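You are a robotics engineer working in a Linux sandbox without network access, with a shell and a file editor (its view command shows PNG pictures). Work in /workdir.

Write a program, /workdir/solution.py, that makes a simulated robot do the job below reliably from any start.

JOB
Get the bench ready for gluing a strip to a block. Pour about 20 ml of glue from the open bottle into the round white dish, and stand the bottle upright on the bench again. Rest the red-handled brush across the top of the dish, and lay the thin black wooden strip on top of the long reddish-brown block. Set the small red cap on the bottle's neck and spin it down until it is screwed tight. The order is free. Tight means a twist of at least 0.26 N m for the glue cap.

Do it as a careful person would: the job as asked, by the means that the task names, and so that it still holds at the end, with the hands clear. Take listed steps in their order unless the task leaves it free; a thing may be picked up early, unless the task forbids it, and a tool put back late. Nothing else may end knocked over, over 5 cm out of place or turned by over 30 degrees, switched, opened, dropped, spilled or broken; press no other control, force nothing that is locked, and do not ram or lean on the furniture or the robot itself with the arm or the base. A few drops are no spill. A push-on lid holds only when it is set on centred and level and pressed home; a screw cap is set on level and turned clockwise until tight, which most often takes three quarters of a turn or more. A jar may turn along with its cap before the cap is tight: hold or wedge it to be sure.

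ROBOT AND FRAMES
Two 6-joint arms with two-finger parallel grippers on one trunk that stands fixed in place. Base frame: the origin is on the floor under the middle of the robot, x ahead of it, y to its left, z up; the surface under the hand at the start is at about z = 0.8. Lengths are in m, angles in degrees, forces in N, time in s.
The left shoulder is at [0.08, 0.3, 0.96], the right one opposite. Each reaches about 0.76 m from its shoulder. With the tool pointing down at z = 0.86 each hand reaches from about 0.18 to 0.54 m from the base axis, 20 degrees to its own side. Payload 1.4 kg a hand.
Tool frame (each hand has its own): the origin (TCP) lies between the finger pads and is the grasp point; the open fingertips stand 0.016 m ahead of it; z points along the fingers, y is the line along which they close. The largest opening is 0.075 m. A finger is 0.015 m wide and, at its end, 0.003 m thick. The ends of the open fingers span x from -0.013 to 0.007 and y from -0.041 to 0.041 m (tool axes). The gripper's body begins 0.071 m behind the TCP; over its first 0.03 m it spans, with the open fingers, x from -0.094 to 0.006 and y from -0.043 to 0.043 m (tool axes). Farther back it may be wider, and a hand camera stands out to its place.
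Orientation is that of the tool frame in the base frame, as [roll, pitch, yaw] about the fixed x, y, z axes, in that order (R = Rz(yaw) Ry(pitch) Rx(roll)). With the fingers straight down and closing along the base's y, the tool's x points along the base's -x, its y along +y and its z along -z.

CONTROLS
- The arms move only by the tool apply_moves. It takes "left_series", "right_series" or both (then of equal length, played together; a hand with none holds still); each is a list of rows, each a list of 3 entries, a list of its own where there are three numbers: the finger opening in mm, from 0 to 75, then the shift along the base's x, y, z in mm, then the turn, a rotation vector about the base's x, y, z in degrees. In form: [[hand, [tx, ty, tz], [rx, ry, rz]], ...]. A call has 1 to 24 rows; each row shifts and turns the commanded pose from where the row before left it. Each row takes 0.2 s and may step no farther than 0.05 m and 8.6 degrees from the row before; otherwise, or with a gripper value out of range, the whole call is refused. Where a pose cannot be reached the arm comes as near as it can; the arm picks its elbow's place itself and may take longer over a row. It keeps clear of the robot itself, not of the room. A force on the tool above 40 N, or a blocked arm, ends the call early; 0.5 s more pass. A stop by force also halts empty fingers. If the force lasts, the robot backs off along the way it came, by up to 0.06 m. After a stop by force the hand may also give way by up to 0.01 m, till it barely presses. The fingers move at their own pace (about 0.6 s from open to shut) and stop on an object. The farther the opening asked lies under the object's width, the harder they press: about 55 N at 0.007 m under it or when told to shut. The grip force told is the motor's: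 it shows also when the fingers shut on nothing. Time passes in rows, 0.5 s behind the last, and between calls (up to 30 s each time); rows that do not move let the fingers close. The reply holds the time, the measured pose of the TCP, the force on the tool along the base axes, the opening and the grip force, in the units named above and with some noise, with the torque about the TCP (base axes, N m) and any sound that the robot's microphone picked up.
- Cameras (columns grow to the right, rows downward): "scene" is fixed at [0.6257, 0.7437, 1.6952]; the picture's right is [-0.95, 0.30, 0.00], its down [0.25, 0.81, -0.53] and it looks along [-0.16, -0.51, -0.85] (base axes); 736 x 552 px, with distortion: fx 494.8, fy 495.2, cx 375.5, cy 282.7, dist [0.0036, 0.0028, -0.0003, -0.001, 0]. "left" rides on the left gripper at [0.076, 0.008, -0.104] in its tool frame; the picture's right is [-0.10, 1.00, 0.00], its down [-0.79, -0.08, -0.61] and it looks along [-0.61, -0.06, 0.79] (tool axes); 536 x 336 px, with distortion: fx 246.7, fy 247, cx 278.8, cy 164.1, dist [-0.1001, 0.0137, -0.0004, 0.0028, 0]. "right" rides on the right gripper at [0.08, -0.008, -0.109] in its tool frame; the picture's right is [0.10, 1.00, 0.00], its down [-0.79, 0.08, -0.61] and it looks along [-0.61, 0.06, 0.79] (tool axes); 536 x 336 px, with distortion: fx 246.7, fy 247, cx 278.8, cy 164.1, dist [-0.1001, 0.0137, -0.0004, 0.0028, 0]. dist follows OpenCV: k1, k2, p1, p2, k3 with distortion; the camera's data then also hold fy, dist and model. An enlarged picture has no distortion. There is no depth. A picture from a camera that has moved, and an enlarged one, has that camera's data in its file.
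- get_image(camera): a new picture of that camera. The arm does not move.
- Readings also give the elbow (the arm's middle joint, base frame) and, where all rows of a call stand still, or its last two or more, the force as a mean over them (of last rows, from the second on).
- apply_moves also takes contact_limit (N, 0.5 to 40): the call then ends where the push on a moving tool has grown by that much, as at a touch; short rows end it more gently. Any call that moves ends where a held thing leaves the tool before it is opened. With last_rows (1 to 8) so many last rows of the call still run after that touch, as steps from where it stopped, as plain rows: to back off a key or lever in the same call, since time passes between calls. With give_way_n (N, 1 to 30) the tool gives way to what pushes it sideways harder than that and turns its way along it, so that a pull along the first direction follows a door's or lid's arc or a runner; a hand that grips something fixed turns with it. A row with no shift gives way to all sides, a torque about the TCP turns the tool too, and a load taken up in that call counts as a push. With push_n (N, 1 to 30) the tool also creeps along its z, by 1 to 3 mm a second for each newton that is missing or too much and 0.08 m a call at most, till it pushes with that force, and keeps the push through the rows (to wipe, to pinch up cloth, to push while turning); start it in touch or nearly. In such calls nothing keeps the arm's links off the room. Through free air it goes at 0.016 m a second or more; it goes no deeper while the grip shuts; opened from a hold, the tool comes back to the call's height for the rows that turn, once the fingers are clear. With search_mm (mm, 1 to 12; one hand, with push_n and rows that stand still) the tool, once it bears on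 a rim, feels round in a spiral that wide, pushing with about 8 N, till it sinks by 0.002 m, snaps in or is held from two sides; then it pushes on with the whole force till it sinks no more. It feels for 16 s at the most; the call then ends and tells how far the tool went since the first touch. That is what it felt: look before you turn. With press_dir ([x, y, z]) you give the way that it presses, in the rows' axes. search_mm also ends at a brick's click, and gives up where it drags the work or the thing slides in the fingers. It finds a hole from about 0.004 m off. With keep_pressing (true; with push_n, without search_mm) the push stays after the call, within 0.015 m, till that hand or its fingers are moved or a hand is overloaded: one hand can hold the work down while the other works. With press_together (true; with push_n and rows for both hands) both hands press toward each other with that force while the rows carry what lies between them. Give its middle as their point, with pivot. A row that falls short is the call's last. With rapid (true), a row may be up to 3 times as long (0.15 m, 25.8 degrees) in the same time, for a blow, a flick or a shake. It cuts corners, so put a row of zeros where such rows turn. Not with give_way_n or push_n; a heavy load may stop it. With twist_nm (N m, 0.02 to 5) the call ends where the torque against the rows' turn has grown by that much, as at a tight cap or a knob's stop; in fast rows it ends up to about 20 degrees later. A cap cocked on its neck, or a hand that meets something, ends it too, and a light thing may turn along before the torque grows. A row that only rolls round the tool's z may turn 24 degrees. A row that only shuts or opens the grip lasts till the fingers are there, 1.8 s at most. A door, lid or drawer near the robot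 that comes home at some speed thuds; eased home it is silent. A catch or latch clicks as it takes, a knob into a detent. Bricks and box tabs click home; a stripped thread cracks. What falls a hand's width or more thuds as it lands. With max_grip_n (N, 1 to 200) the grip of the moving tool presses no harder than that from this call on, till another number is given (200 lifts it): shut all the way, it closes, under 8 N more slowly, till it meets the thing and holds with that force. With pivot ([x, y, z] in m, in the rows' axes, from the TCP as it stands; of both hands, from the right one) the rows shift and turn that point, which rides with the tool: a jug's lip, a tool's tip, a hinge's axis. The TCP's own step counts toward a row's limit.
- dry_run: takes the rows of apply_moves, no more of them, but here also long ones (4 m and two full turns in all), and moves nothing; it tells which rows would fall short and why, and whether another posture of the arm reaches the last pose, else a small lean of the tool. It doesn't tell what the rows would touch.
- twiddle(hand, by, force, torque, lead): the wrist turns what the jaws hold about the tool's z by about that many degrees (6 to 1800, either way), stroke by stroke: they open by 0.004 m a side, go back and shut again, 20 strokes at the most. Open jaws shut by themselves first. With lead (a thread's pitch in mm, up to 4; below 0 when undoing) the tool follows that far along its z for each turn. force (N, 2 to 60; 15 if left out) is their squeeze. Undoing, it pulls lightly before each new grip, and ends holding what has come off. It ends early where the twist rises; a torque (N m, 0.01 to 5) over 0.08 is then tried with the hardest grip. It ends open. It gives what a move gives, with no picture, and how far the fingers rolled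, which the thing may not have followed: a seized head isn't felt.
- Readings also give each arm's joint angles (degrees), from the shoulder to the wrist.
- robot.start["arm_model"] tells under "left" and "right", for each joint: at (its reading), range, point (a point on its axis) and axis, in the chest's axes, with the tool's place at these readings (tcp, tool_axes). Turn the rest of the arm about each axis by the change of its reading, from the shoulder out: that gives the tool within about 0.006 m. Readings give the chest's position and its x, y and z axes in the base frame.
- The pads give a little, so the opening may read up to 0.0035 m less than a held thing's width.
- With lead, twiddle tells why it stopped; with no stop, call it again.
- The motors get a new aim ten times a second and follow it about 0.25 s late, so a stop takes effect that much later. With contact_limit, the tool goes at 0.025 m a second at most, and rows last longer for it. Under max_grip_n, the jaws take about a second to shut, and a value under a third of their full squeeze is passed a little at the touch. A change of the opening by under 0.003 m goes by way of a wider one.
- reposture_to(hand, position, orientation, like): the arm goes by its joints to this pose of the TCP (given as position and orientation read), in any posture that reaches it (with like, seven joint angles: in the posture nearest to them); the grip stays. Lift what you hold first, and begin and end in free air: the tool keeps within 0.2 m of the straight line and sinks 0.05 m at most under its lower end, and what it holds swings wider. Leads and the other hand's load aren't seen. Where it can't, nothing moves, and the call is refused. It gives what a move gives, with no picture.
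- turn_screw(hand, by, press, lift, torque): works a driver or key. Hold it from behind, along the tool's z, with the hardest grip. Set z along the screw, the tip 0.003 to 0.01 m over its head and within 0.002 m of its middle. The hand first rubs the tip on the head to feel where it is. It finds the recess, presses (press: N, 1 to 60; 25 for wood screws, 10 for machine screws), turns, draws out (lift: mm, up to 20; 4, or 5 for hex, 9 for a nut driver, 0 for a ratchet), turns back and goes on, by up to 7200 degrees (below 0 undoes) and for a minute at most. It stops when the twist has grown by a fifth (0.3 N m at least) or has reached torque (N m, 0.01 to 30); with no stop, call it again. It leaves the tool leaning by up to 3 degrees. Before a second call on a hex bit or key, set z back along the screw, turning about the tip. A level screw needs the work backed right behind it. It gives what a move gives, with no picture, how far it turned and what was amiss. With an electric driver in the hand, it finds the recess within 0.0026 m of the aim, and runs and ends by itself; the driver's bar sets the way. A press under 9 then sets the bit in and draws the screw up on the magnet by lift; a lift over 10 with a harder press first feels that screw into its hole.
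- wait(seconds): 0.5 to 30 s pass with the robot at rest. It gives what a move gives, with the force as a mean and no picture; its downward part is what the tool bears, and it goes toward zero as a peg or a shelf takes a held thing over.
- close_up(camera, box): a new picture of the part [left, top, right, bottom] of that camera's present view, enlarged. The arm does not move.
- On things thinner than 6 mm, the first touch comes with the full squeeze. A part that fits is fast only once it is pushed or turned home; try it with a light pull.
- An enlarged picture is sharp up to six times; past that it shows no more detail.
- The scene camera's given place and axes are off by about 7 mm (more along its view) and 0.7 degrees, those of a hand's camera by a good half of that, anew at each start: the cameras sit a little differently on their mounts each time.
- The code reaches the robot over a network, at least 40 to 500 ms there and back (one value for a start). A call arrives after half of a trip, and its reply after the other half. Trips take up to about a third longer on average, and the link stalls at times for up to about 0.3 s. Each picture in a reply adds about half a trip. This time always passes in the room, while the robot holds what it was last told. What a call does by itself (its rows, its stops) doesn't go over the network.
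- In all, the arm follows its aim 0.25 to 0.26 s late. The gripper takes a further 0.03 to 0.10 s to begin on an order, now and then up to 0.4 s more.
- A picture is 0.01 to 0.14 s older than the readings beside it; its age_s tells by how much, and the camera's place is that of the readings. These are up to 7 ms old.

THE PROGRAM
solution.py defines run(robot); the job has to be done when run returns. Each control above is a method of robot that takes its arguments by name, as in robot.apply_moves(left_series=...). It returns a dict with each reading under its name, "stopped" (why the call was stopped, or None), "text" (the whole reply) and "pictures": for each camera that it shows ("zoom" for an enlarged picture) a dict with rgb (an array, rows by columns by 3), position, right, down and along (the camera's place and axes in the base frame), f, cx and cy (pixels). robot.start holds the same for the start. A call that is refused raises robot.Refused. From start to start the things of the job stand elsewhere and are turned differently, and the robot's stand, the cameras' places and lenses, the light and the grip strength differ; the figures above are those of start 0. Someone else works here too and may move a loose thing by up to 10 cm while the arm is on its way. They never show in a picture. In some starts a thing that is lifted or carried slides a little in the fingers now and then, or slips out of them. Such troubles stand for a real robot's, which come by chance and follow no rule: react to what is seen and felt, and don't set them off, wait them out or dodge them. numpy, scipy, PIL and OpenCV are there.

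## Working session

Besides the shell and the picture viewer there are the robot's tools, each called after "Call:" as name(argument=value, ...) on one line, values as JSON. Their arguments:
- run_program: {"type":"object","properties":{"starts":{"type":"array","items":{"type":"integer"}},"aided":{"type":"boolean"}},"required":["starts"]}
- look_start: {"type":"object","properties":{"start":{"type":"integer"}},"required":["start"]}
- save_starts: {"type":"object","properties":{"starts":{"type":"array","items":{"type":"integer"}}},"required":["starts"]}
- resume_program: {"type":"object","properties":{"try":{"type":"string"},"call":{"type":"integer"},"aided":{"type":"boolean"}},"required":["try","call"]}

Start 0 reads:
time_s: 0.0
left_position: [0.3976, 0.2993, 0.8857]
left_orientation: [179.6, 0.2, 179.4]
left_ft_force: [-0.2, -0.3, 0.4]
left_moment: [0.0, 0.0, 0.01]
left_gripper_width: 0.0751
left_gripper_force: 0.2
left_joint angles: [0.3, 26.7, 0.0, 93.1, 60.0, 90.4, -0.2]
left_elbow: [0.199, 0.2951, 1.195]
right_position: [0.3977, -0.2995, 0.8844]
right_orientation: [-179.6, 0.2, -179.5]
right_ft_force: [0.0, 0.4, -0.6]
right_moment: [-0.01, 0.0, -0.01]
right_gripper_width: 0.0749
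right_gripper_force: 0.0
right_joint angles: [0.3, 26.8, 0.0, 93.3, 59.8, 90.4, -0.2]
right_elbow: [0.2005, -0.3006, 1.1998]
chest position: [-0.0001, -0.0002, 0.9599]
chest axes: [[1.0, 0.0, 0.0], [0.0, 1.0, 0.0], [0.0, 0.0, 1.0]]
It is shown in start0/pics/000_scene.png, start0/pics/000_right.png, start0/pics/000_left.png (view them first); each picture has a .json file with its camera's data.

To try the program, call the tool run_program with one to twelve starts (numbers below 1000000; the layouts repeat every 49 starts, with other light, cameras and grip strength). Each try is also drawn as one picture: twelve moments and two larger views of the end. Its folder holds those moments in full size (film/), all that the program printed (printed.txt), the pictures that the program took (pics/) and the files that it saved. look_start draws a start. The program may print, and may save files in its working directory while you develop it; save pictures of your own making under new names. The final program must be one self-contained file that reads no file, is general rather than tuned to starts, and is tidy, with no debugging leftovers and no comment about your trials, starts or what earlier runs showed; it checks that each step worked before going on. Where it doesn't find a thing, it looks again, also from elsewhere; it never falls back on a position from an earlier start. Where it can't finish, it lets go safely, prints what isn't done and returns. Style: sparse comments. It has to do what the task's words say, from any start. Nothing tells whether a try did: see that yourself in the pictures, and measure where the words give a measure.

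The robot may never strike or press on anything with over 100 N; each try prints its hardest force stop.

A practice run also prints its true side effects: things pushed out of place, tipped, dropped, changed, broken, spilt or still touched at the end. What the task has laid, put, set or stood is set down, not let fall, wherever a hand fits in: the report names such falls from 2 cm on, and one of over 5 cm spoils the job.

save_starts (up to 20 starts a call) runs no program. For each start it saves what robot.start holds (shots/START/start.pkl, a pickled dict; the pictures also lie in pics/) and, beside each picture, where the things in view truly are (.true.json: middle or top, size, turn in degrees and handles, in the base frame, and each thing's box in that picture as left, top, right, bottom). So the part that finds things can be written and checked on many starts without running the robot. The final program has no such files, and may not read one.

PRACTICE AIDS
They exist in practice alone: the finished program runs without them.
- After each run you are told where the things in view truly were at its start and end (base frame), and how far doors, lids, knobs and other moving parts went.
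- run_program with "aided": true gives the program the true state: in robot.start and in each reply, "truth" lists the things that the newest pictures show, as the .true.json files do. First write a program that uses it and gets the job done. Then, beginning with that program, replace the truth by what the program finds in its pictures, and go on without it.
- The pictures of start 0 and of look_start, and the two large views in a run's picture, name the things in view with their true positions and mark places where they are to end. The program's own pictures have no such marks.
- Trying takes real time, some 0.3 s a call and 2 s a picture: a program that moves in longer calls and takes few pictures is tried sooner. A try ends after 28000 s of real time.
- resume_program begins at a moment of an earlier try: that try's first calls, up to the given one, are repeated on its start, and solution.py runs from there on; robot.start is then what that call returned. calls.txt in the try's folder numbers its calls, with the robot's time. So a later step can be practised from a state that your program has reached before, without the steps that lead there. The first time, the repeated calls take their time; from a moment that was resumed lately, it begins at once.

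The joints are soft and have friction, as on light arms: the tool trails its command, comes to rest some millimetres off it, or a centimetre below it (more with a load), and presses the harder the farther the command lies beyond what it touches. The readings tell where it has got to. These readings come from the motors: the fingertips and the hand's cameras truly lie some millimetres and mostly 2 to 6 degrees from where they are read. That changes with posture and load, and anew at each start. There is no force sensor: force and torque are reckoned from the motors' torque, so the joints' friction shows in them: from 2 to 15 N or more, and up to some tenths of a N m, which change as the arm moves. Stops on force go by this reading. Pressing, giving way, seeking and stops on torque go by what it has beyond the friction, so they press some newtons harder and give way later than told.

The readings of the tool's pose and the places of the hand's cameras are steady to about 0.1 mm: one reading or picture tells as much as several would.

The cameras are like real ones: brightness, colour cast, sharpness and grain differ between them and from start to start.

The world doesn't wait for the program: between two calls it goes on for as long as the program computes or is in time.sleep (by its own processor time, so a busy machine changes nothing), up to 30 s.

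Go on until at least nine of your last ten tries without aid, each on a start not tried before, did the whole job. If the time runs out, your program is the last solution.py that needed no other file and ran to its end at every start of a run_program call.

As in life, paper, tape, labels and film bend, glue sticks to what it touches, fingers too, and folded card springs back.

```bash
cd /workdir; ls -laR . | head -50; cat start0/pics/*.json; nproc; free -g; python3 -V
```

```text
.:
total 16
drwxr-xr-x  4 agent agent 4096 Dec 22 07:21 .
drwxr-xr-x 22 root  root  4096 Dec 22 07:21 ..
drwxr-xr-x  2 agent agent 4096 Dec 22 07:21 pics
drwxr-xr-x  3 agent agent 4096 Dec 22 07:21 start0

./pics:
total 8
drwxr-xr-x 2 agent agent 4096 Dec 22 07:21 .
drwxr-xr-x 4 agent agent 4096 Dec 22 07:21 ..

./start0:
total 12
drwxr-xr-x 3 agent agent 4096 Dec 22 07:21 .
drwxr-xr-x 4 agent agent 4096 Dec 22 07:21 ..
drwxr-xr-x 2 agent agent 4096 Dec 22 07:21 pics

./start0/pics:
total 984
drwxr-xr-x 2 agent agent   4096 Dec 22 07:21 .
drwxr-xr-x 3 agent agent   4096 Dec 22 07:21 ..
-rw-r--r-- 1 agent agent    277 Jan  1  1970 000_left.json
-rw-r--r-- 1 agent agent 239617 Jan  1  1970 000_left.png
-rw-r--r-- 1 agent agent    279 Jan  1  1970 000_right.json
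-rw-r--r-- 1 agent agent 214411 Jan  1  1970 000_right.png
-rw-r--r-- 1 agent agent    274 Jan  1  1970 000_scene.json
-rw-r--r-- 1 agent agent 527261 Jan  1  1970 000_scene.png
{"position": [0.3211, 0.3069, 0.9904], "right": [0.1055, 0.9944, 0.0058], "down": [0.7838, -0.0868, 0.6149], "along": [0.612, -0.0603, -0.7886], "f": 246.7, "cx": 278.8, "cy": 164.1, "fy": 247.0, "dist": [-0.1001, 0.0137, -0.0004, 0.0028, 0], "model": "radial", "age_s": 0.095}{"position": [0.3174, -0.3066, 0.9929], "right": [-0.1073, 0.9942, -0.0081], "down": [0.7841, 0.0896, 0.6141], "along": [0.6113, 0.0595, -0.7892], "f": 246.7, "cx": 278.8, "cy": 164.1, "fy": 247.0, "dist": [-0.1001, 0.0137, -0.0004, 0.0028, 0], "model": "radial", "age_s": 0.101}{"position": [0.6257, 0.7437, 1.6952], "right": [-0.9543, 0.299, 0.0], "down": [0.2528, 0.8068, -0.534], "along": [-0.1597, -0.5096, -0.8455], "f": 494.8, "cx": 375.5, "cy": 282.7, "fy": 495.2, "dist": [0.0036, 0.0028, -0.0003, -0.001, 0], "model": "radial", "age_s": 0.111}2
               total        used        free      shared  buff/cache   available
Mem:               3           0           3           0           0           3
Swap:              0           0           0
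Python 3.13.15
```

View /workdir/start0/pics/000_scene.png

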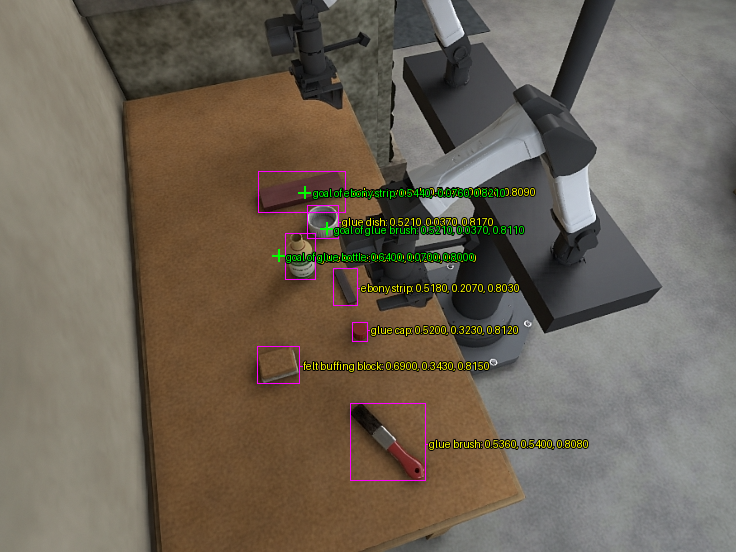

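View /workdir/start0/pics/000_right.png

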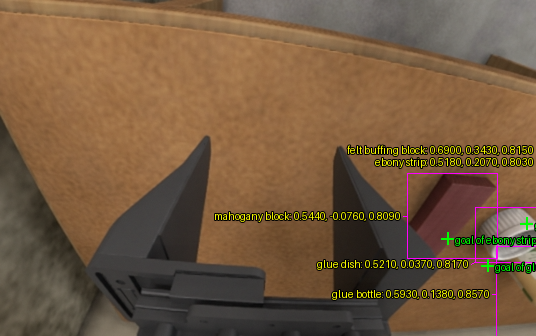

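View /workdir/start0/pics/000_left.png

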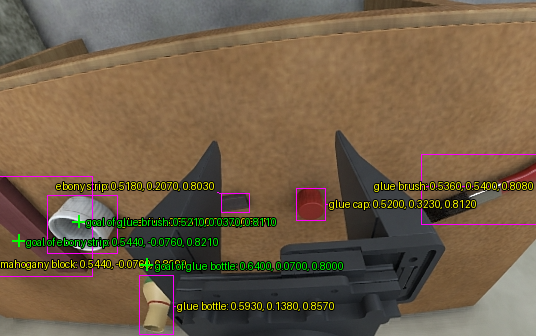

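Call:
save_starts(starts=[0,1,2,3,4,5,6,7,8,9,10,11,12,13,14,15,16,17,18,19])

```text
shots/0: start.pkl, pics/000_scene.true.json, pics/000_right.true.json, pics/000_left.true.json
shots/1: start.pkl, pics/000_scene.true.json, pics/000_right.true.json, pics/000_left.true.json
shots/2: start.pkl, pics/000_scene.true.json, pics/000_right.true.json, pics/000_left.true.json
shots/3: start.pkl, pics/000_scene.true.json, pics/000_right.true.json, pics/000_left.true.json
shots/4: start.pkl, pics/000_scene.true.json, pics/000_right.true.json, pics/000_left.true.json
shots/5: start.pkl, pics/000_scene.true.json, pics/000_right.true.json, pics/000_left.true.json
shots/6: start.pkl, pics/000_scene.true.json, pics/000_right.true.json, pics/000_left.true.json
shots/7: start.pkl, pics/000_scene.true.json, pics/000_right.true.json, pics/000_left.true.json
shots/8: start.pkl, pics/000_scene.true.json, pics/000_right.true.json, pics/000_left.true.json
shots/9: start.pkl, pics/000_scene.true.json, pics/000_right.true.json, pics/000_left.true.json
shots/10: start.pkl, pics/000_scene.true.json, pics/000_right.true.json, pics/000_left.true.json
shots/11: start.pkl, pics/000_scene.true.json, pics/000_right.true.json, pics/000_left.true.json
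shots/12: start.pkl, pics/000_scene.true.json, pics/000_right.true.json, pics/000_left.true.json
shots/13: start.pkl, pics/000_scene.true.json, pics/000_right.true.json, pics/000_left.true.json
shots/14: start.pkl, pics/000_scene.true.json, pics/000_right.true.json, pics/000_left.true.json
shots/15: start.pkl, pics/000_scene.true.json, pics/000_right.true.json, pics/000_left.true.json
shots/16: start.pkl, pics/000_scene.true.json, pics/000_right.true.json, pics/000_left.true.json
shots/17: start.pkl, pics/000_scene.true.json, pics/000_right.true.json, pics/000_left.true.json
shots/18: start.pkl, pics/000_scene.true.json, pics/000_right.true.json, pics/000_left.true.json
shots/19: start.pkl, pics/000_scene.true.json, pics/000_right.true.json, pics/000_left.true.json
```

Call:
look_start(start=1)

```text
time_s: 0.0
left_position: [0.397, 0.3032, 0.8852]
left_orientation: [179.5, 0.0, -180.0]
left_ft_force: [0.5, 0.4, -0.2]
left_moment: [-0.01, 0.0, 0.02]
left_gripper_width: 0.0748
left_gripper_force: 0.0
left_joint angles: [-0.3, 26.7, 0.0, 93.3, 60.0, 90.5, -0.2]
left_elbow: [0.1962, 0.2971, 1.1947]
right_position: [0.3978, -0.3, 0.8844]
right_orientation: [-179.6, 0.2, -179.6]
right_ft_force: [0.3, 0.0, -0.4]
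right_moment: [0.0, -0.02, -0.04]
right_gripper_width: 0.075
right_gripper_force: 0.1
right_joint angles: [0.2, 26.8, 0.0, 93.3, 59.8, 90.4, -0.2]
right_elbow: [0.198, -0.3017, 1.1962]
chest position: [-0.0001, 0.0002, 0.96]
chest axes: [[1.0, 0.0, 0.0], [0.0, 1.0, 0.0], [0.0, 0.0, 1.0]]
pictures: runs/002_start1/pics/000_scene.png, runs/002_start1/pics/000_right.png, runs/002_start1/pics/000_left.png
```

```bash
cd /workdir; ls; cat shots/0/pics/000_scene.true.json; echo; cat shots/1/pics/000_scene.true.json; python3 -c "
import pickle
d=pickle.load(open('shots/0/start.pkl','rb'))
for k,v in d.items():
    if k=='pictures':
        for c,p in v.items(): print(c,{a:(b.shape if hasattr(b,'shape') and a=='rgb' else b) for a,b in p.items()})
    else: print(k,':',v)
"
```

```text
pics
runs
shots
start0
{"time_s": 0.0, "things": [{"name": "glue bottle", "centre": [0.593, 0.138, 0.857], "size": [0.053, 0.053, 0.114], "yaw": 177.0, "tilt": 0, "foot_top_z": [0.8, 0.914], "box": [285, 233, 315, 279]}, {"name": "glue dish", "centre": [0.521, 0.037, 0.817], "size": [0.07, 0.068, 0.035], "yaw": 127.0, "tilt": 0, "foot_top_z": [0.8, 0.835], "box": [307, 205, 338, 238]}, {"name": "cork-faced assembly bench", "top": [0.64, 0.07, 0.8], "size": [0.58, 1.24], "yaw": -180.0}, {"name": "glue brush", "centre": [0.536, 0.54, 0.808], "size": [0.165, 0.03, 0.016], "yaw": -64.0, "tilt": 0, "foot_top_z": [0.8, 0.816], "handles": [[0.514, 0.584, 0.808]], "box": [350, 403, 425, 480]}, {"name": "ebony strip", "centre": [0.518, 0.207, 0.803], "size": [0.089, 0.02, 0.007], "yaw": -85.0, "tilt": 0, "foot_top_z": [0.8, 0.807], "box": [333, 268, 357, 305]}, {"name": "mahogany block", "centre": [0.544, -0.076, 0.809], "size": [0.195, 0.06, 0.018], "yaw": 1.0, "tilt": 0, "foot_top_z": [0.8, 0.818], "box":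 [258, 171, 345, 212]}, {"name": "glue cap", "centre": [0.52, 0.323, 0.812], "size": [0.029, 0.029, 0.024], "yaw": -180.0, "tilt": 0, "foot_top_z": [0.8, 0.824], "box": [352, 322, 367, 341]}, {"name": "felt buffing block", "centre": [0.69, 0.343, 0.815], "size": [0.07, 0.05, 0.03], "yaw": -180.0, "tilt": 0, "foot_top_z": [0.8, 0.83], "box": [257, 346, 299, 383]}]}
{"time_s": 0.0, "things": [{"name": "glue bottle", "centre": [0.423, 0.109, 0.857], "size": [0.053, 0.053, 0.114], "yaw": 100.0, "tilt": 0, "foot_top_z": [0.8, 0.914], "box": [345, 206, 374, 245]}, {"name": "glue dish", "centre": [0.639, -0.141, 0.817], "size": [0.07, 0.068, 0.035], "yaw": -142.0, "tilt": 0, "foot_top_z": [0.8, 0.835], "box": [469, 326, 512, 369]}, {"name": "cork-faced assembly bench", "top": [0.54, 0.07, 0.8], "size": [0.58, 1.24], "yaw": -180.0}, {"name": "glue brush", "centre": [0.545, 0.365, 0.808], "size": [0.165, 0.03, 0.016], "yaw": 62.0, "tilt": 0, "foot_top_z": [0.8, 0.816], "handles": [[0.522, 0.321, 0.808]], "box": [394, 154, 436, 198]}, {"name": "ebony strip", "centre": [0.388, -0.087, 0.803], "size": [0.089, 0.02, 0.007], "yaw": 82.0, "tilt": 0, "foot_top_z": [0.8, 0.807], "box": [329, 312, 349, 352]}, {"name": "mahogany block", "centre": [0.379, -0.267, 0.809], "size": [0.195, 0.06, 0.018], "yaw": -96.0, "tilt": 0, "foot_top_z": [0.8, 0.818], "box": [302, 362, 349, 474]}, {"name": "glue cap", "centre": [0.469, 0.17, 0.812], "size": [0.029, 0.029, 0.024], "yaw": -180.0, "tilt": 0, "foot_top_z": [0.8, 0.824], "box": [375, 222, 390, 241]}, {"name": "felt buffing block", "centre": [0.639, 0.19, 0.815], "size": [0.07, 0.05, 0.03], "yaw": -180.0, "tilt": 0, "foot_top_z": [0.8, 0.83], "box": [449, 211, 486, 236]}]}stopped : None
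text : time_s: 0.0
left_position: [0.3976, 0.2993, 0.8857]
left_orientation: [179.6, 0.2, 179.4]
left_ft_force: [-0.2, -0.3, 0.4]
left_moment: [0.0, 0.0, 0.01]
left_gripper_width: 0.0751
left_gripper_force: 0.2
left_joint angles: [0.3, 26.7, 0.0, 93.1, 60.0, 90.4, -0.2]
left_elbow: [0.199, 0.2951, 1.195]
right_position: [0.3977, -0.2995, 0.8844]
right_orientation: [-179.6, 0.2, -179.5]
right_ft_force: [0.0, 0.4, -0.6]
right_moment: [-0.01, 0.0, -0.01]
right_gripper_width: 0.0749
right_gripper_force: 0.0
right_joint angles: [0.3, 26.8, 0.0, 93.3, 59.8, 90.4, -0.2]
right_elbow: [0.2005, -0.3006, 1.1998]
chest position: [-0.0001, -0.0002, 0.9599]
chest axes: [[1.0, 0.0, 0.0], [0.0, 1.0, 0.0], [0.0, 0.0, 1.0]]
time_s : 0.0
left_position : [0.3976, 0.2993, 0.8857]
left_orientation : [179.6, 0.2, 179.4]
left_ft_force : [-0.2, -0.3, 0.4]
left_moment : [0.0, 0.0, 0.01]
left_gripper_width : 0.0751
left_gripper_force : 0.2
left_joint angles : [0.3, 26.7, 0.0, 93.1, 60.0, 90.4, -0.2]
left_elbow : [0.199, 0.2951, 1.195]
right_position : [0.3977, -0.2995, 0.8844]
right_orientation : [-179.6, 0.2, -179.5]
right_ft_force : [0.0, 0.4, -0.6]
right_moment : [-0.01, 0.0, -0.01]
right_gripper_width : 0.0749
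right_gripper_force : 0.0
right_joint angles : [0.3, 26.8, 0.0, 93.3, 59.8, 90.4, -0.2]
right_elbow : [0.2005, -0.3006, 1.1998]
chest position : [-0.0001, -0.0002, 0.9599]
chest axes : [[1.0, 0.0, 0.0], [0.0, 1.0, 0.0], [0.0, 0.0, 1.0]]
scene {'position': array([0.6257, 0.7437, 1.6952]), 'right': array([-0.9543,  0.299 ,  0.    ]), 'down': array([ 0.2528,  0.8068, -0.534 ]), 'along': array([-0.1597, -0.5096, -0.8455]), 'f': 494.8, 'cx': 375.5, 'cy': 282.7, 'fy': 495.2, 'dist': array([ 0.0036,  0.0028, -0.0003, -0.001 ,  0.    ]), 'model': 'radial', 'age_s': 0.111, 'rgb': (552, 736, 3)}
right {'position': array([ 0.3174, -0.3066,  0.9929]), 'right': array([-0.1073,  0.9942, -0.0081]), 'down': array([0.7841, 0.0896, 0.6141]), 'along': array([ 0.6113,  0.0595, -0.7892]), 'f': 246.7, 'cx': 278.8, 'cy': 164.1, 'fy': 247.0, 'dist': array([-0.1001,  0.0137, -0.0004,  0.0028,  0.    ]), 'model': 'radial', 'age_s': 0.101, 'rgb': (336, 536, 3)}
left {'position': array([0.3211, 0.3069, 0.9904]), 'right': array([0.1055, 0.9944, 0.0058]), 'down': array([ 0.7838, -0.0868,  0.6149]), 'along': array([ 0.612 , -0.0603, -0.7886]), 'f': 246.7, 'cx': 278.8, 'cy': 164.1, 'fy': 247.0, 'dist': array([-0.1001,  0.0137, -0.0004,  0.0028,  0.    ]), 'model': 'radial', 'age_s': 0.095, 'rgb': (336, 536, 3)}
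arm_model : {'left': {'at': [0.32, 26.67, 0.0, 93.15, 59.99, 90.35, -0.23], 'range': [[-148.0, 173.0], [-88.0, 118.0], [0.0, 0.0], [2.0, 175.0], [-88.0, 88.0], [2.0, 178.0], [-118.0, 118.0]], 'point': [[0.06, 0.3, -0.0409], [0.08, 0.2999, 0.0], [0.08, 0.2999, 0.0], [0.1985, 0.2992, 0.2359], [0.4409, 0.2978, 0.1662], [0.4806, 0.2976, 0.0923], [0.4413, 0.2981, 0.0569]], 'axis': [[0.0, 0.0, -1.0], [0.0057, 1.0, 0.0], [0.0, 0.0, 0.0], [0.0057, 1.0, 0.0], [0.0057, 1.0, 0.0], [1.0, -0.0057, 0.0034], [-0.0034, -0.0061, 1.0]], 'slides': [False, False, False, False, False, False, False], 'tcp': [0.3977, 0.2993, -0.0743], 'tool_axes': [[-1.0, 0.0096, -0.0034], [0.0096, 0.9999, 0.0061], [0.0034, 0.0061, -1.0]]}, 'right': {'at': [0.28, 26.81, 0.0, 93.26, 59.77, 90.41, -0.2], 'range': [[-148.0, 173.0], [-88.0, 118.0], [0.0, 0.0], [2.0, 175.0], [-88.0, 88.0], [2.0, 178.0], [-118.0, 118.0]], 'point': [[0.06, -0.3, -0.0409], [0.08, -0.2999, 0.0], [0.08, -0.2999, 0.0], [0.1991, -0.2993, 0.2356], [0.4412, -0.2981, 0.1648], [0.4809, -0.2979, 0.0909], [0.4415, -0.2984, 0.0555]], 'axis': [[0.0, 0.0, 1.0], [-0.0049, 1.0, 0.0], [0.0, 0.0, 0.0], [-0.0049, 1.0, 0.0], [-0.0049, 1.0, 0.0], [-1.0, -0.0049, -0.0027], [0.0027, -0.0071, -1.0]], 'slides': [False, False, False, False, False, False, False], 'tcp': [0.3978, -0.2997, -0.0756], 'tool_axes': [[-1.0, -0.0084, -0.0026], [-0.0083, 0.9999, -0.0071], [0.0027, -0.0071, -1.0]]}}
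```

View /workdir/runs/002_start1/pics/000_scene.png

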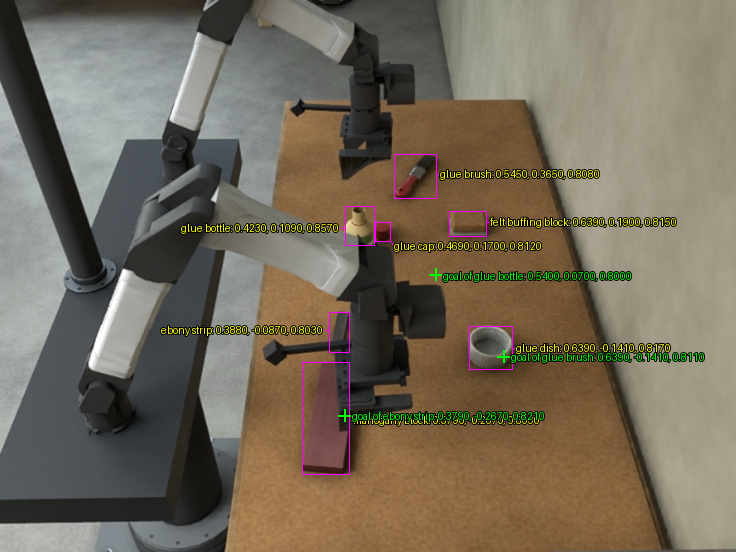

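Call:
save_starts(starts=[20,21,22,23,24,25,26,27,28,29,30,31,32,33,34,35,36,37,38,39])

```text
shots/20: start.pkl, pics/000_scene.true.json, pics/000_right.true.json, pics/000_left.true.json
shots/21: start.pkl, pics/000_scene.true.json, pics/000_right.true.json, pics/000_left.true.json
shots/22: start.pkl, pics/000_scene.true.json, pics/000_right.true.json, pics/000_left.true.json
shots/23: start.pkl, pics/000_scene.true.json, pics/000_right.true.json, pics/000_left.true.json
shots/24: start.pkl, pics/000_scene.true.json, pics/000_right.true.json, pics/000_left.true.json
shots/25: start.pkl, pics/000_scene.true.json, pics/000_right.true.json, pics/000_left.true.json
shots/26: start.pkl, pics/000_scene.true.json, pics/000_right.true.json, pics/000_left.true.json
shots/27: start.pkl, pics/000_scene.true.json, pics/000_right.true.json, pics/000_left.true.json
shots/28: start.pkl, pics/000_scene.true.json, pics/000_right.true.json, pics/000_left.true.json
shots/29: start.pkl, pics/000_scene.true.json, pics/000_right.true.json, pics/000_left.true.json
shots/30: start.pkl, pics/000_scene.true.json, pics/000_right.true.json, pics/000_left.true.json
shots/31: start.pkl, pics/000_scene.true.json, pics/000_right.true.json, pics/000_left.true.json
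shots/32: start.pkl, pics/000_scene.true.json, pics/000_right.true.json, pics/000_left.true.json
shots/33: start.pkl, pics/000_scene.true.json, pics/000_right.true.json, pics/000_left.true.json
shots/34: start.pkl, pics/000_scene.true.json, pics/000_right.true.json, pics/000_left.true.json
shots/35: start.pkl, pics/000_scene.true.json, pics/000_right.true.json, pics/000_left.true.json
shots/36: start.pkl, pics/000_scene.true.json, pics/000_right.true.json, pics/000_left.true.json
shots/37: start.pkl, pics/000_scene.true.json, pics/000_right.true.json, pics/000_left.true.json
shots/38: start.pkl, pics/000_scene.true.json, pics/000_right.true.json, pics/000_left.true.json
shots/39: start.pkl, pics/000_scene.true.json, pics/000_right.true.json, pics/000_left.true.json
```

```bash
cd /workdir; mkdir -p dev; cat > dev/mont.py <<'E'
import pickle,json,numpy as np,cv2,sys
ims=[]
for s in range(40):
    d=pickle.load(open(f'shots/{s}/start.pkl','rb'))
    p=d['pictures']['scene']
    t=json.load(open(f'shots/{s}/pics/000_scene.true.json'))['things']
    T={x['name']:x for x in t}
    o=f"{s:2d} cam {np.round(p['position'],2)} f{p['f']:.0f} "
    for n in ['glue bottle','glue dish','glue cap','glue brush','ebony strip','mahogany block','felt buffing block']:
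        x=T.get(n)
        o+= f"| {n.split()[-1][:3]} "+(f"{x['centre'][0]:.2f},{x['centre'][1]:.2f}"+(f",{x['yaw']:.0f}" if n.split()[-1] in('brush','strip','block') else '') if x else '--')
    print(o, [ (x['top'],x['yaw']) for x in t if 'top' in x], [n for n in T if n not in ['glue bottle','glue dish','glue cap','glue brush','ebony strip','mahogany block','felt buffing block','cork-faced assembly bench']])
    im=cv2.resize(p['rgb'],(490,368),interpolation=cv2.INTER_AREA).copy()
    cv2.putText(im,str(s),(5,25),0,0.8,(255,255,0),2)
    ims.append(im)
for k in range(0,40,12):
    g=ims[k:k+12]
    while len(g)<12:g.append(g[0]*0)
    cv2.imwrite(f'dev/m{k}.png',np.vstack([np.hstack(g[i:i+4]) for i in (0,4,8)])[...,::-1])
E
python3 dev/mont.py; python3 - <<'E'
import json,collections
S=collections.defaultdict(set)
for s in range(40):
  for x in json.load(open(f'/workdir/shots/{s}/pics/000_scene.true.json'))['things']:
    S[x['name']].add((tuple(x['size']),tuple(x.get('foot_top_z',[]))))
for k,v in S.items():print(k,v)
E
```

```text
 0 cam [0.63 0.74 1.7 ] f495 | bot 0.59,0.14| dis 0.52,0.04| cap 0.52,0.32| bru 0.54,0.54,-64| str 0.52,0.21,-85| blo 0.54,-0.08,1| blo 0.69,0.34,-180 [([0.64, 0.07, 0.8], -180.0)] []
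 1 cam [ 0.42 -0.96  1.75] f750 | bot 0.42,0.11| dis 0.64,-0.14| cap 0.47,0.17| bru 0.55,0.36,62| str 0.39,-0.09,82| blo 0.38,-0.27,-96| blo 0.64,0.19,-180 [([0.54, 0.07, 0.8], -180.0)] []
 2 cam [0.18 0.48 1.69] f558 | bot 0.69,0.01| dis 0.48,-0.14| cap 0.52,0.14| bru 0.52,0.36,-128| str 0.43,-0.02,94| blo 0.56,-0.38,-178| blo 0.69,0.16,-180 [([0.64, 0.22, 0.8], -180.0)] []
 3 cam [ 0.63 -0.63  1.55] f693 | bot 0.60,0.01| dis 0.67,-0.12| cap 0.53,0.17| bru 0.56,0.37,-12| str 0.46,-0.06,-101| blo 0.41,-0.30,-16| blo 0.69,0.19,-180 [([0.49, 0.07, 0.8], -180.0)] []
 4 cam [0.62 0.67 1.39] f580 | bot 0.64,-0.14| dis 0.66,-0.22| cap 0.47,-0.00| bru 0.52,0.23,-71| str 0.34,-0.23,-107| blo 0.50,-0.27,-11| blo 0.64,0.02,-180 [([0.59, 0.02, 0.8], -180.0)] []
 5 cam [ 0.73 -0.37  1.58] f658 | bot 0.61,0.10| dis 0.53,-0.16| cap 0.42,0.22| bru 0.38,0.27,5| str 0.26,-0.07,-97| blo 0.36,-0.04,-107| blo 0.59,0.24,-180 [([0.54, 0.07, 0.8], -180.0)] []
 6 cam [ 0.72 -0.86  1.61] f750 | bot 0.49,0.25| dis 0.49,0.07| cap 0.42,0.27| bru 0.31,0.41,178| str 0.37,0.15,112| blo 0.28,-0.13,88| blo 0.59,0.28,-180 [([0.54, 0.12, 0.8], -180.0)] []
 7 cam [0.6  0.9  1.74] f750 | bot 0.63,0.11| dis 0.59,-0.21| cap 0.55,0.12| bru 0.52,0.27,129| str 0.46,-0.08,-126| blo 0.44,-0.24,-180| blo 0.72,0.14,-180 [([0.54, 0.02, 0.8], -180.0)] []
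 8 cam [ 0.75 -0.54  1.57] f636 | bot 0.56,0.16| dis 0.63,-0.14| cap 0.47,0.14| bru 0.53,0.39,-176| str 0.39,-0.01,-79| blo 0.59,-0.28,-166| blo 0.64,0.16,-180 [([0.59, 0.07, 0.8], -180.0)] []
 9 cam [0.61 0.69 1.74] f463 | bot 0.48,0.15| dis 0.58,-0.02| cap 0.42,0.31| bru 0.50,0.55,31| str 0.33,-0.02,26| blo 0.33,-0.15,-27| blo 0.59,0.33,-180 [([0.54, 0.02, 0.8], -180.0)] []
10 cam [ 0.64 -0.58  1.53] f750 | bot 0.48,0.26| dis 0.63,0.07| cap 0.47,0.36| bru 0.56,0.51,-106| str 0.51,0.19,163| blo 0.41,-0.11,83| blo 0.64,0.39,-180 [([0.59, 0.07, 0.8], -180.0)] []
11 cam [0.26 0.55 1.62] f639 | bot 0.65,0.10| dis 0.70,-0.04| cap 0.63,0.17| bru 0.74,0.34,-67| str 0.61,-0.00,-60| blo 0.65,-0.24,-86| blo 0.80,0.19,-180 [([0.64, 0.07, 0.8], -180.0)] []
12 cam [0.57 0.63 1.43] f750 | bot 0.57,-0.14| dis 0.53,-0.31| cap 0.42,-0.03| bru 0.30,0.14,-108| str 0.39,-0.24,-135| blo 0.36,-0.40,-13| blo 0.59,-0.01,-180 [([0.54, 0.02, 0.8], -180.0)] []
13 cam [0.65 0.62 1.44] f613 | bot 0.60,0.00| dis 0.72,-0.23| cap 0.52,0.07| bru 0.51,0.22,15| str 0.34,-0.15,-94| blo 0.49,-0.26,80| blo 0.69,0.09,-180 [([0.49, -0.03, 0.8], -180.0)] []
14 cam [ 0.72 -0.61  1.43] f750 | bot 0.62,0.09| dis 0.66,-0.06| cap 0.47,0.29| bru 0.50,0.49,-46| str 0.30,0.01,91| blo 0.44,-0.05,-149| blo 0.64,0.31,-180 [([0.59, 0.02, 0.8], -180.0)] []
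15 cam [ 0.71 -0.59  2.01] f750 | bot 0.52,0.16| dis 0.45,0.01| cap 0.42,0.28| bru 0.53,0.45,20| str 0.34,0.21,37| blo 0.33,-0.14,173| blo 0.59,0.30,-180 [([0.54, 0.07, 0.8], -180.0)] []
16 cam [ 0.62 -0.53  1.63] f743 | bot 0.49,0.24| dis 0.51,0.13| cap 0.47,0.37| bru 0.58,0.47,10| str 0.38,0.27,22| blo 0.44,-0.13,94| blo 0.64,0.39,-180 [([0.59, 0.12, 0.8], -180.0)] []
17 cam [ 0.76 -0.67  1.4 ] f713 | bot 0.58,0.11| dis 0.60,-0.21| cap 0.47,0.17| bru 0.33,0.33,65| str 0.45,0.01,-78| blo 0.41,-0.30,-116| blo 0.64,0.19,-180 [([0.59, 0.02, 0.8], -180.0)] []
18 cam [0.46 0.81 1.8 ] f750 | bot 0.42,-0.12| dis 0.64,-0.19| cap 0.47,-0.02| bru 0.53,0.21,-146| str 0.48,-0.20,43| blo 0.43,-0.41,-15| blo 0.64,-0.00,-180 [([0.59, 0.07, 0.8], -180.0)] []
19 cam [ 0.77 -0.73  1.48] f653 | bot 0.51,0.05| dis 0.50,-0.16| cap 0.47,0.12| bru 0.51,0.31,64| str 0.44,-0.03,-62| blo 0.47,-0.38,83| blo 0.64,0.14,-180 [([0.59, 0.07, 0.8], -180.0)] []
20 cam [-0.11 -0.38  1.61] f679 | bot 0.49,-0.04| dis 0.52,-0.36| cap 0.42,0.05| bru 0.38,0.17,123| str 0.31,-0.18,-56| blo 0.35,-0.39,-1| blo 0.59,0.07,-180 [([0.54, 0.07, 0.8], -180.0)] []
21 cam [0.47 0.77 1.82] f750 | bot 0.41,-0.10| dis 0.58,-0.32| cap 0.47,0.03| bru 0.37,0.19,35| str 0.36,-0.20,36| blo 0.33,-0.38,102| blo 0.64,0.05,-180 [([0.59, 0.07, 0.8], -180.0)] []
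22 cam [0.57 0.46 1.64] f547 | bot 0.42,-0.14| dis 0.67,-0.28| cap 0.47,-0.08| bru 0.46,0.18,25| str 0.52,-0.28,-3| blo 0.53,-0.44,-136| blo 0.64,-0.06,-180 [([0.59, 0.02, 0.8], -180.0)] []
23 cam [ 0.75 -0.47  1.66] f656 | bot 0.57,-0.06| dis 0.41,-0.20| cap 0.47,0.07| bru 0.43,0.26,-176| str 0.45,-0.01,102| blo 0.47,-0.38,-114| blo 0.64,0.09,-180 [([0.59, 0.07, 0.8], -180.0)] []
24 cam [0.72 0.58 1.57] f525 | bot 0.59,0.06| dis 0.69,-0.10| cap 0.52,0.06| bru 0.61,0.27,-62| str 0.45,-0.04,-131| blo 0.42,-0.29,33| blo 0.69,0.08,-180 [([0.64, 0.07, 0.8], -180.0)] []
25 cam [0.71 0.67 1.45] f555 | bot 0.40,-0.08| dis 0.57,-0.21| cap 0.41,0.12| bru 0.41,0.34,-70| str 0.49,-0.08,-73| blo 0.38,-0.26,-93| blo 0.58,0.14,-180 [([0.59, 0.02, 0.8], -180.0)] []
26 cam [ 0.55 -0.88  1.96] f750 | bot 0.60,-0.14| dis 0.63,-0.28| cap 0.47,-0.07| bru 0.40,0.14,-41| str 0.48,-0.35,-122| blo 0.43,-0.47,-159| blo 0.64,-0.05,-180 [([0.59, 0.02, 0.8], -180.0)] []
27 cam [-0.17 -0.45  1.53] f716 | bot 0.45,-0.02| dis 0.37,-0.12| cap 0.42,0.17| bru 0.52,0.34,78| str 0.34,0.01,21| blo 0.37,-0.29,174| blo 0.59,0.19,-180 [([0.59, 0.07, 0.8], -180.0)] []
28 cam [0.8  0.71 1.49] f526 | bot 0.61,-0.01| dis 0.63,-0.13| cap 0.52,0.15| bru 0.59,0.36,133| str 0.50,-0.08,108| blo 0.59,-0.32,-74| blo 0.69,0.17,-180 [([0.64, 0.12, 0.8], -180.0)] []
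29 cam [ 0.69 -0.62  1.46] f750 | bot 0.58,-0.06| dis 0.71,-0.14| cap 0.56,0.17| bru 0.59,0.40,71| str 0.39,0.02,-141| blo 0.45,-0.16,-57| blo 0.72,0.19,-180 [([0.59, 0.07, 0.8], -180.0)] []
30 cam [ 0.73 -0.59  1.6 ] f636 | bot 0.59,-0.08| dis 0.65,-0.18| cap 0.52,0.05| bru 0.40,0.14,-88| str 0.44,-0.12,-101| blo 0.53,-0.35,60| blo 0.69,0.07,-180 [([0.64, 0.02, 0.8], -180.0)] []
31 cam [ 0.76 -0.4   1.63] f640 | bot 0.50,0.03| dis 0.69,-0.18| cap 0.51,0.12| bru 0.41,0.24,65| str 0.46,-0.09,41| blo 0.40,-0.25,103| blo 0.68,0.14,-180 [([0.59, 0.02, 0.8], -180.0)] []
32 cam [ 0.57 -0.83  1.92] f750 | bot 0.60,-0.06| dis 0.54,-0.23| cap 0.47,0.06| bru 0.60,0.21,-160| str 0.39,-0.03,70| blo 0.44,-0.36,22| blo 0.64,0.08,-180 [([0.59, 0.07, 0.8], -180.0)] []
33 cam [0.7  0.74 1.51] f533 | bot 0.69,0.06| dis 0.67,-0.18| cap 0.58,0.12| bru 0.70,0.32,124| str 0.52,-0.06,156| blo 0.51,-0.29,3| blo 0.75,0.14,-180 [([0.64, 0.02, 0.8], -180.0)] []
34 cam [0.65 0.49 1.59] f546 | bot 0.61,-0.16| dis 0.65,-0.27| cap 0.52,0.02| bru 0.53,0.16,-143| str 0.39,-0.19,96| blo 0.44,-0.43,-148| blo 0.69,0.04,-180 [([0.64, 0.12, 0.8], -180.0)] []
35 cam [0.68 0.63 1.6 ] f530 | bot 0.70,0.03| dis 0.67,-0.20| cap 0.54,0.17| bru 0.58,0.35,112| str 0.48,0.01,131| blo 0.44,-0.15,22| blo 0.71,0.19,-180 [([0.59, 0.07, 0.8], -180.0)] []
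36 cam [ 0.23 -0.46  1.61] f587 | bot 0.52,0.20| dis 0.61,0.13| cap 0.42,0.32| bru 0.36,0.43,51| str 0.33,0.18,112| blo 0.54,-0.10,-49| blo 0.59,0.34,-180 [([0.54, 0.12, 0.8], -180.0)] []
37 cam [0.73 0.31 1.67] f709 | bot 0.40,-0.11| dis 0.54,-0.12| cap 0.47,0.01| bru 0.47,0.09,-13| str 0.40,-0.27,104| blo 0.56,-0.40,62| blo 0.64,0.03,-180 [([0.59, 0.02, 0.8], -180.0)] []
38 cam [ 0.45 -0.56  1.6 ] f565 | bot 0.61,0.09| dis 0.52,-0.03| cap 0.47,0.23| bru 0.40,0.41,54| str 0.42,0.12,-9| blo 0.47,-0.27,-32| blo 0.64,0.25,-180 [([0.59, 0.02, 0.8], -180.0)] []
39 cam [ 0.68 -0.83  1.79] f750 | bot 0.37,-0.01| dis 0.48,-0.05| cap 0.41,0.17| bru 0.53,0.29,29| str 0.33,0.09,34| blo 0.53,-0.24,-1| blo 0.58,0.19,-180 [([0.59, 0.07, 0.8], -180.0)] []
glue bottle {((0.053, 0.053, 0.114), (0.8, 0.914))}
glue dish {((0.07, 0.068, 0.035), (0.8, 0.835))}
cork-faced assembly bench {((0.58, 1.24), ())}
glue brush {((0.165, 0.03, 0.016), (0.8, 0.816))}
ebony strip {((0.089, 0.02, 0.007), (0.8, 0.807)), ((0.089, 0.02, 0.007), (0.796, 0.811))}
mahogany block {((0.195, 0.06, 0.018), (0.8, 0.818))}
glue cap {((0.029, 0.029, 0.024), (0.8, 0.824))}
felt buffing block {((0.07, 0.05, 0.03), (0.8, 0.83))}
```

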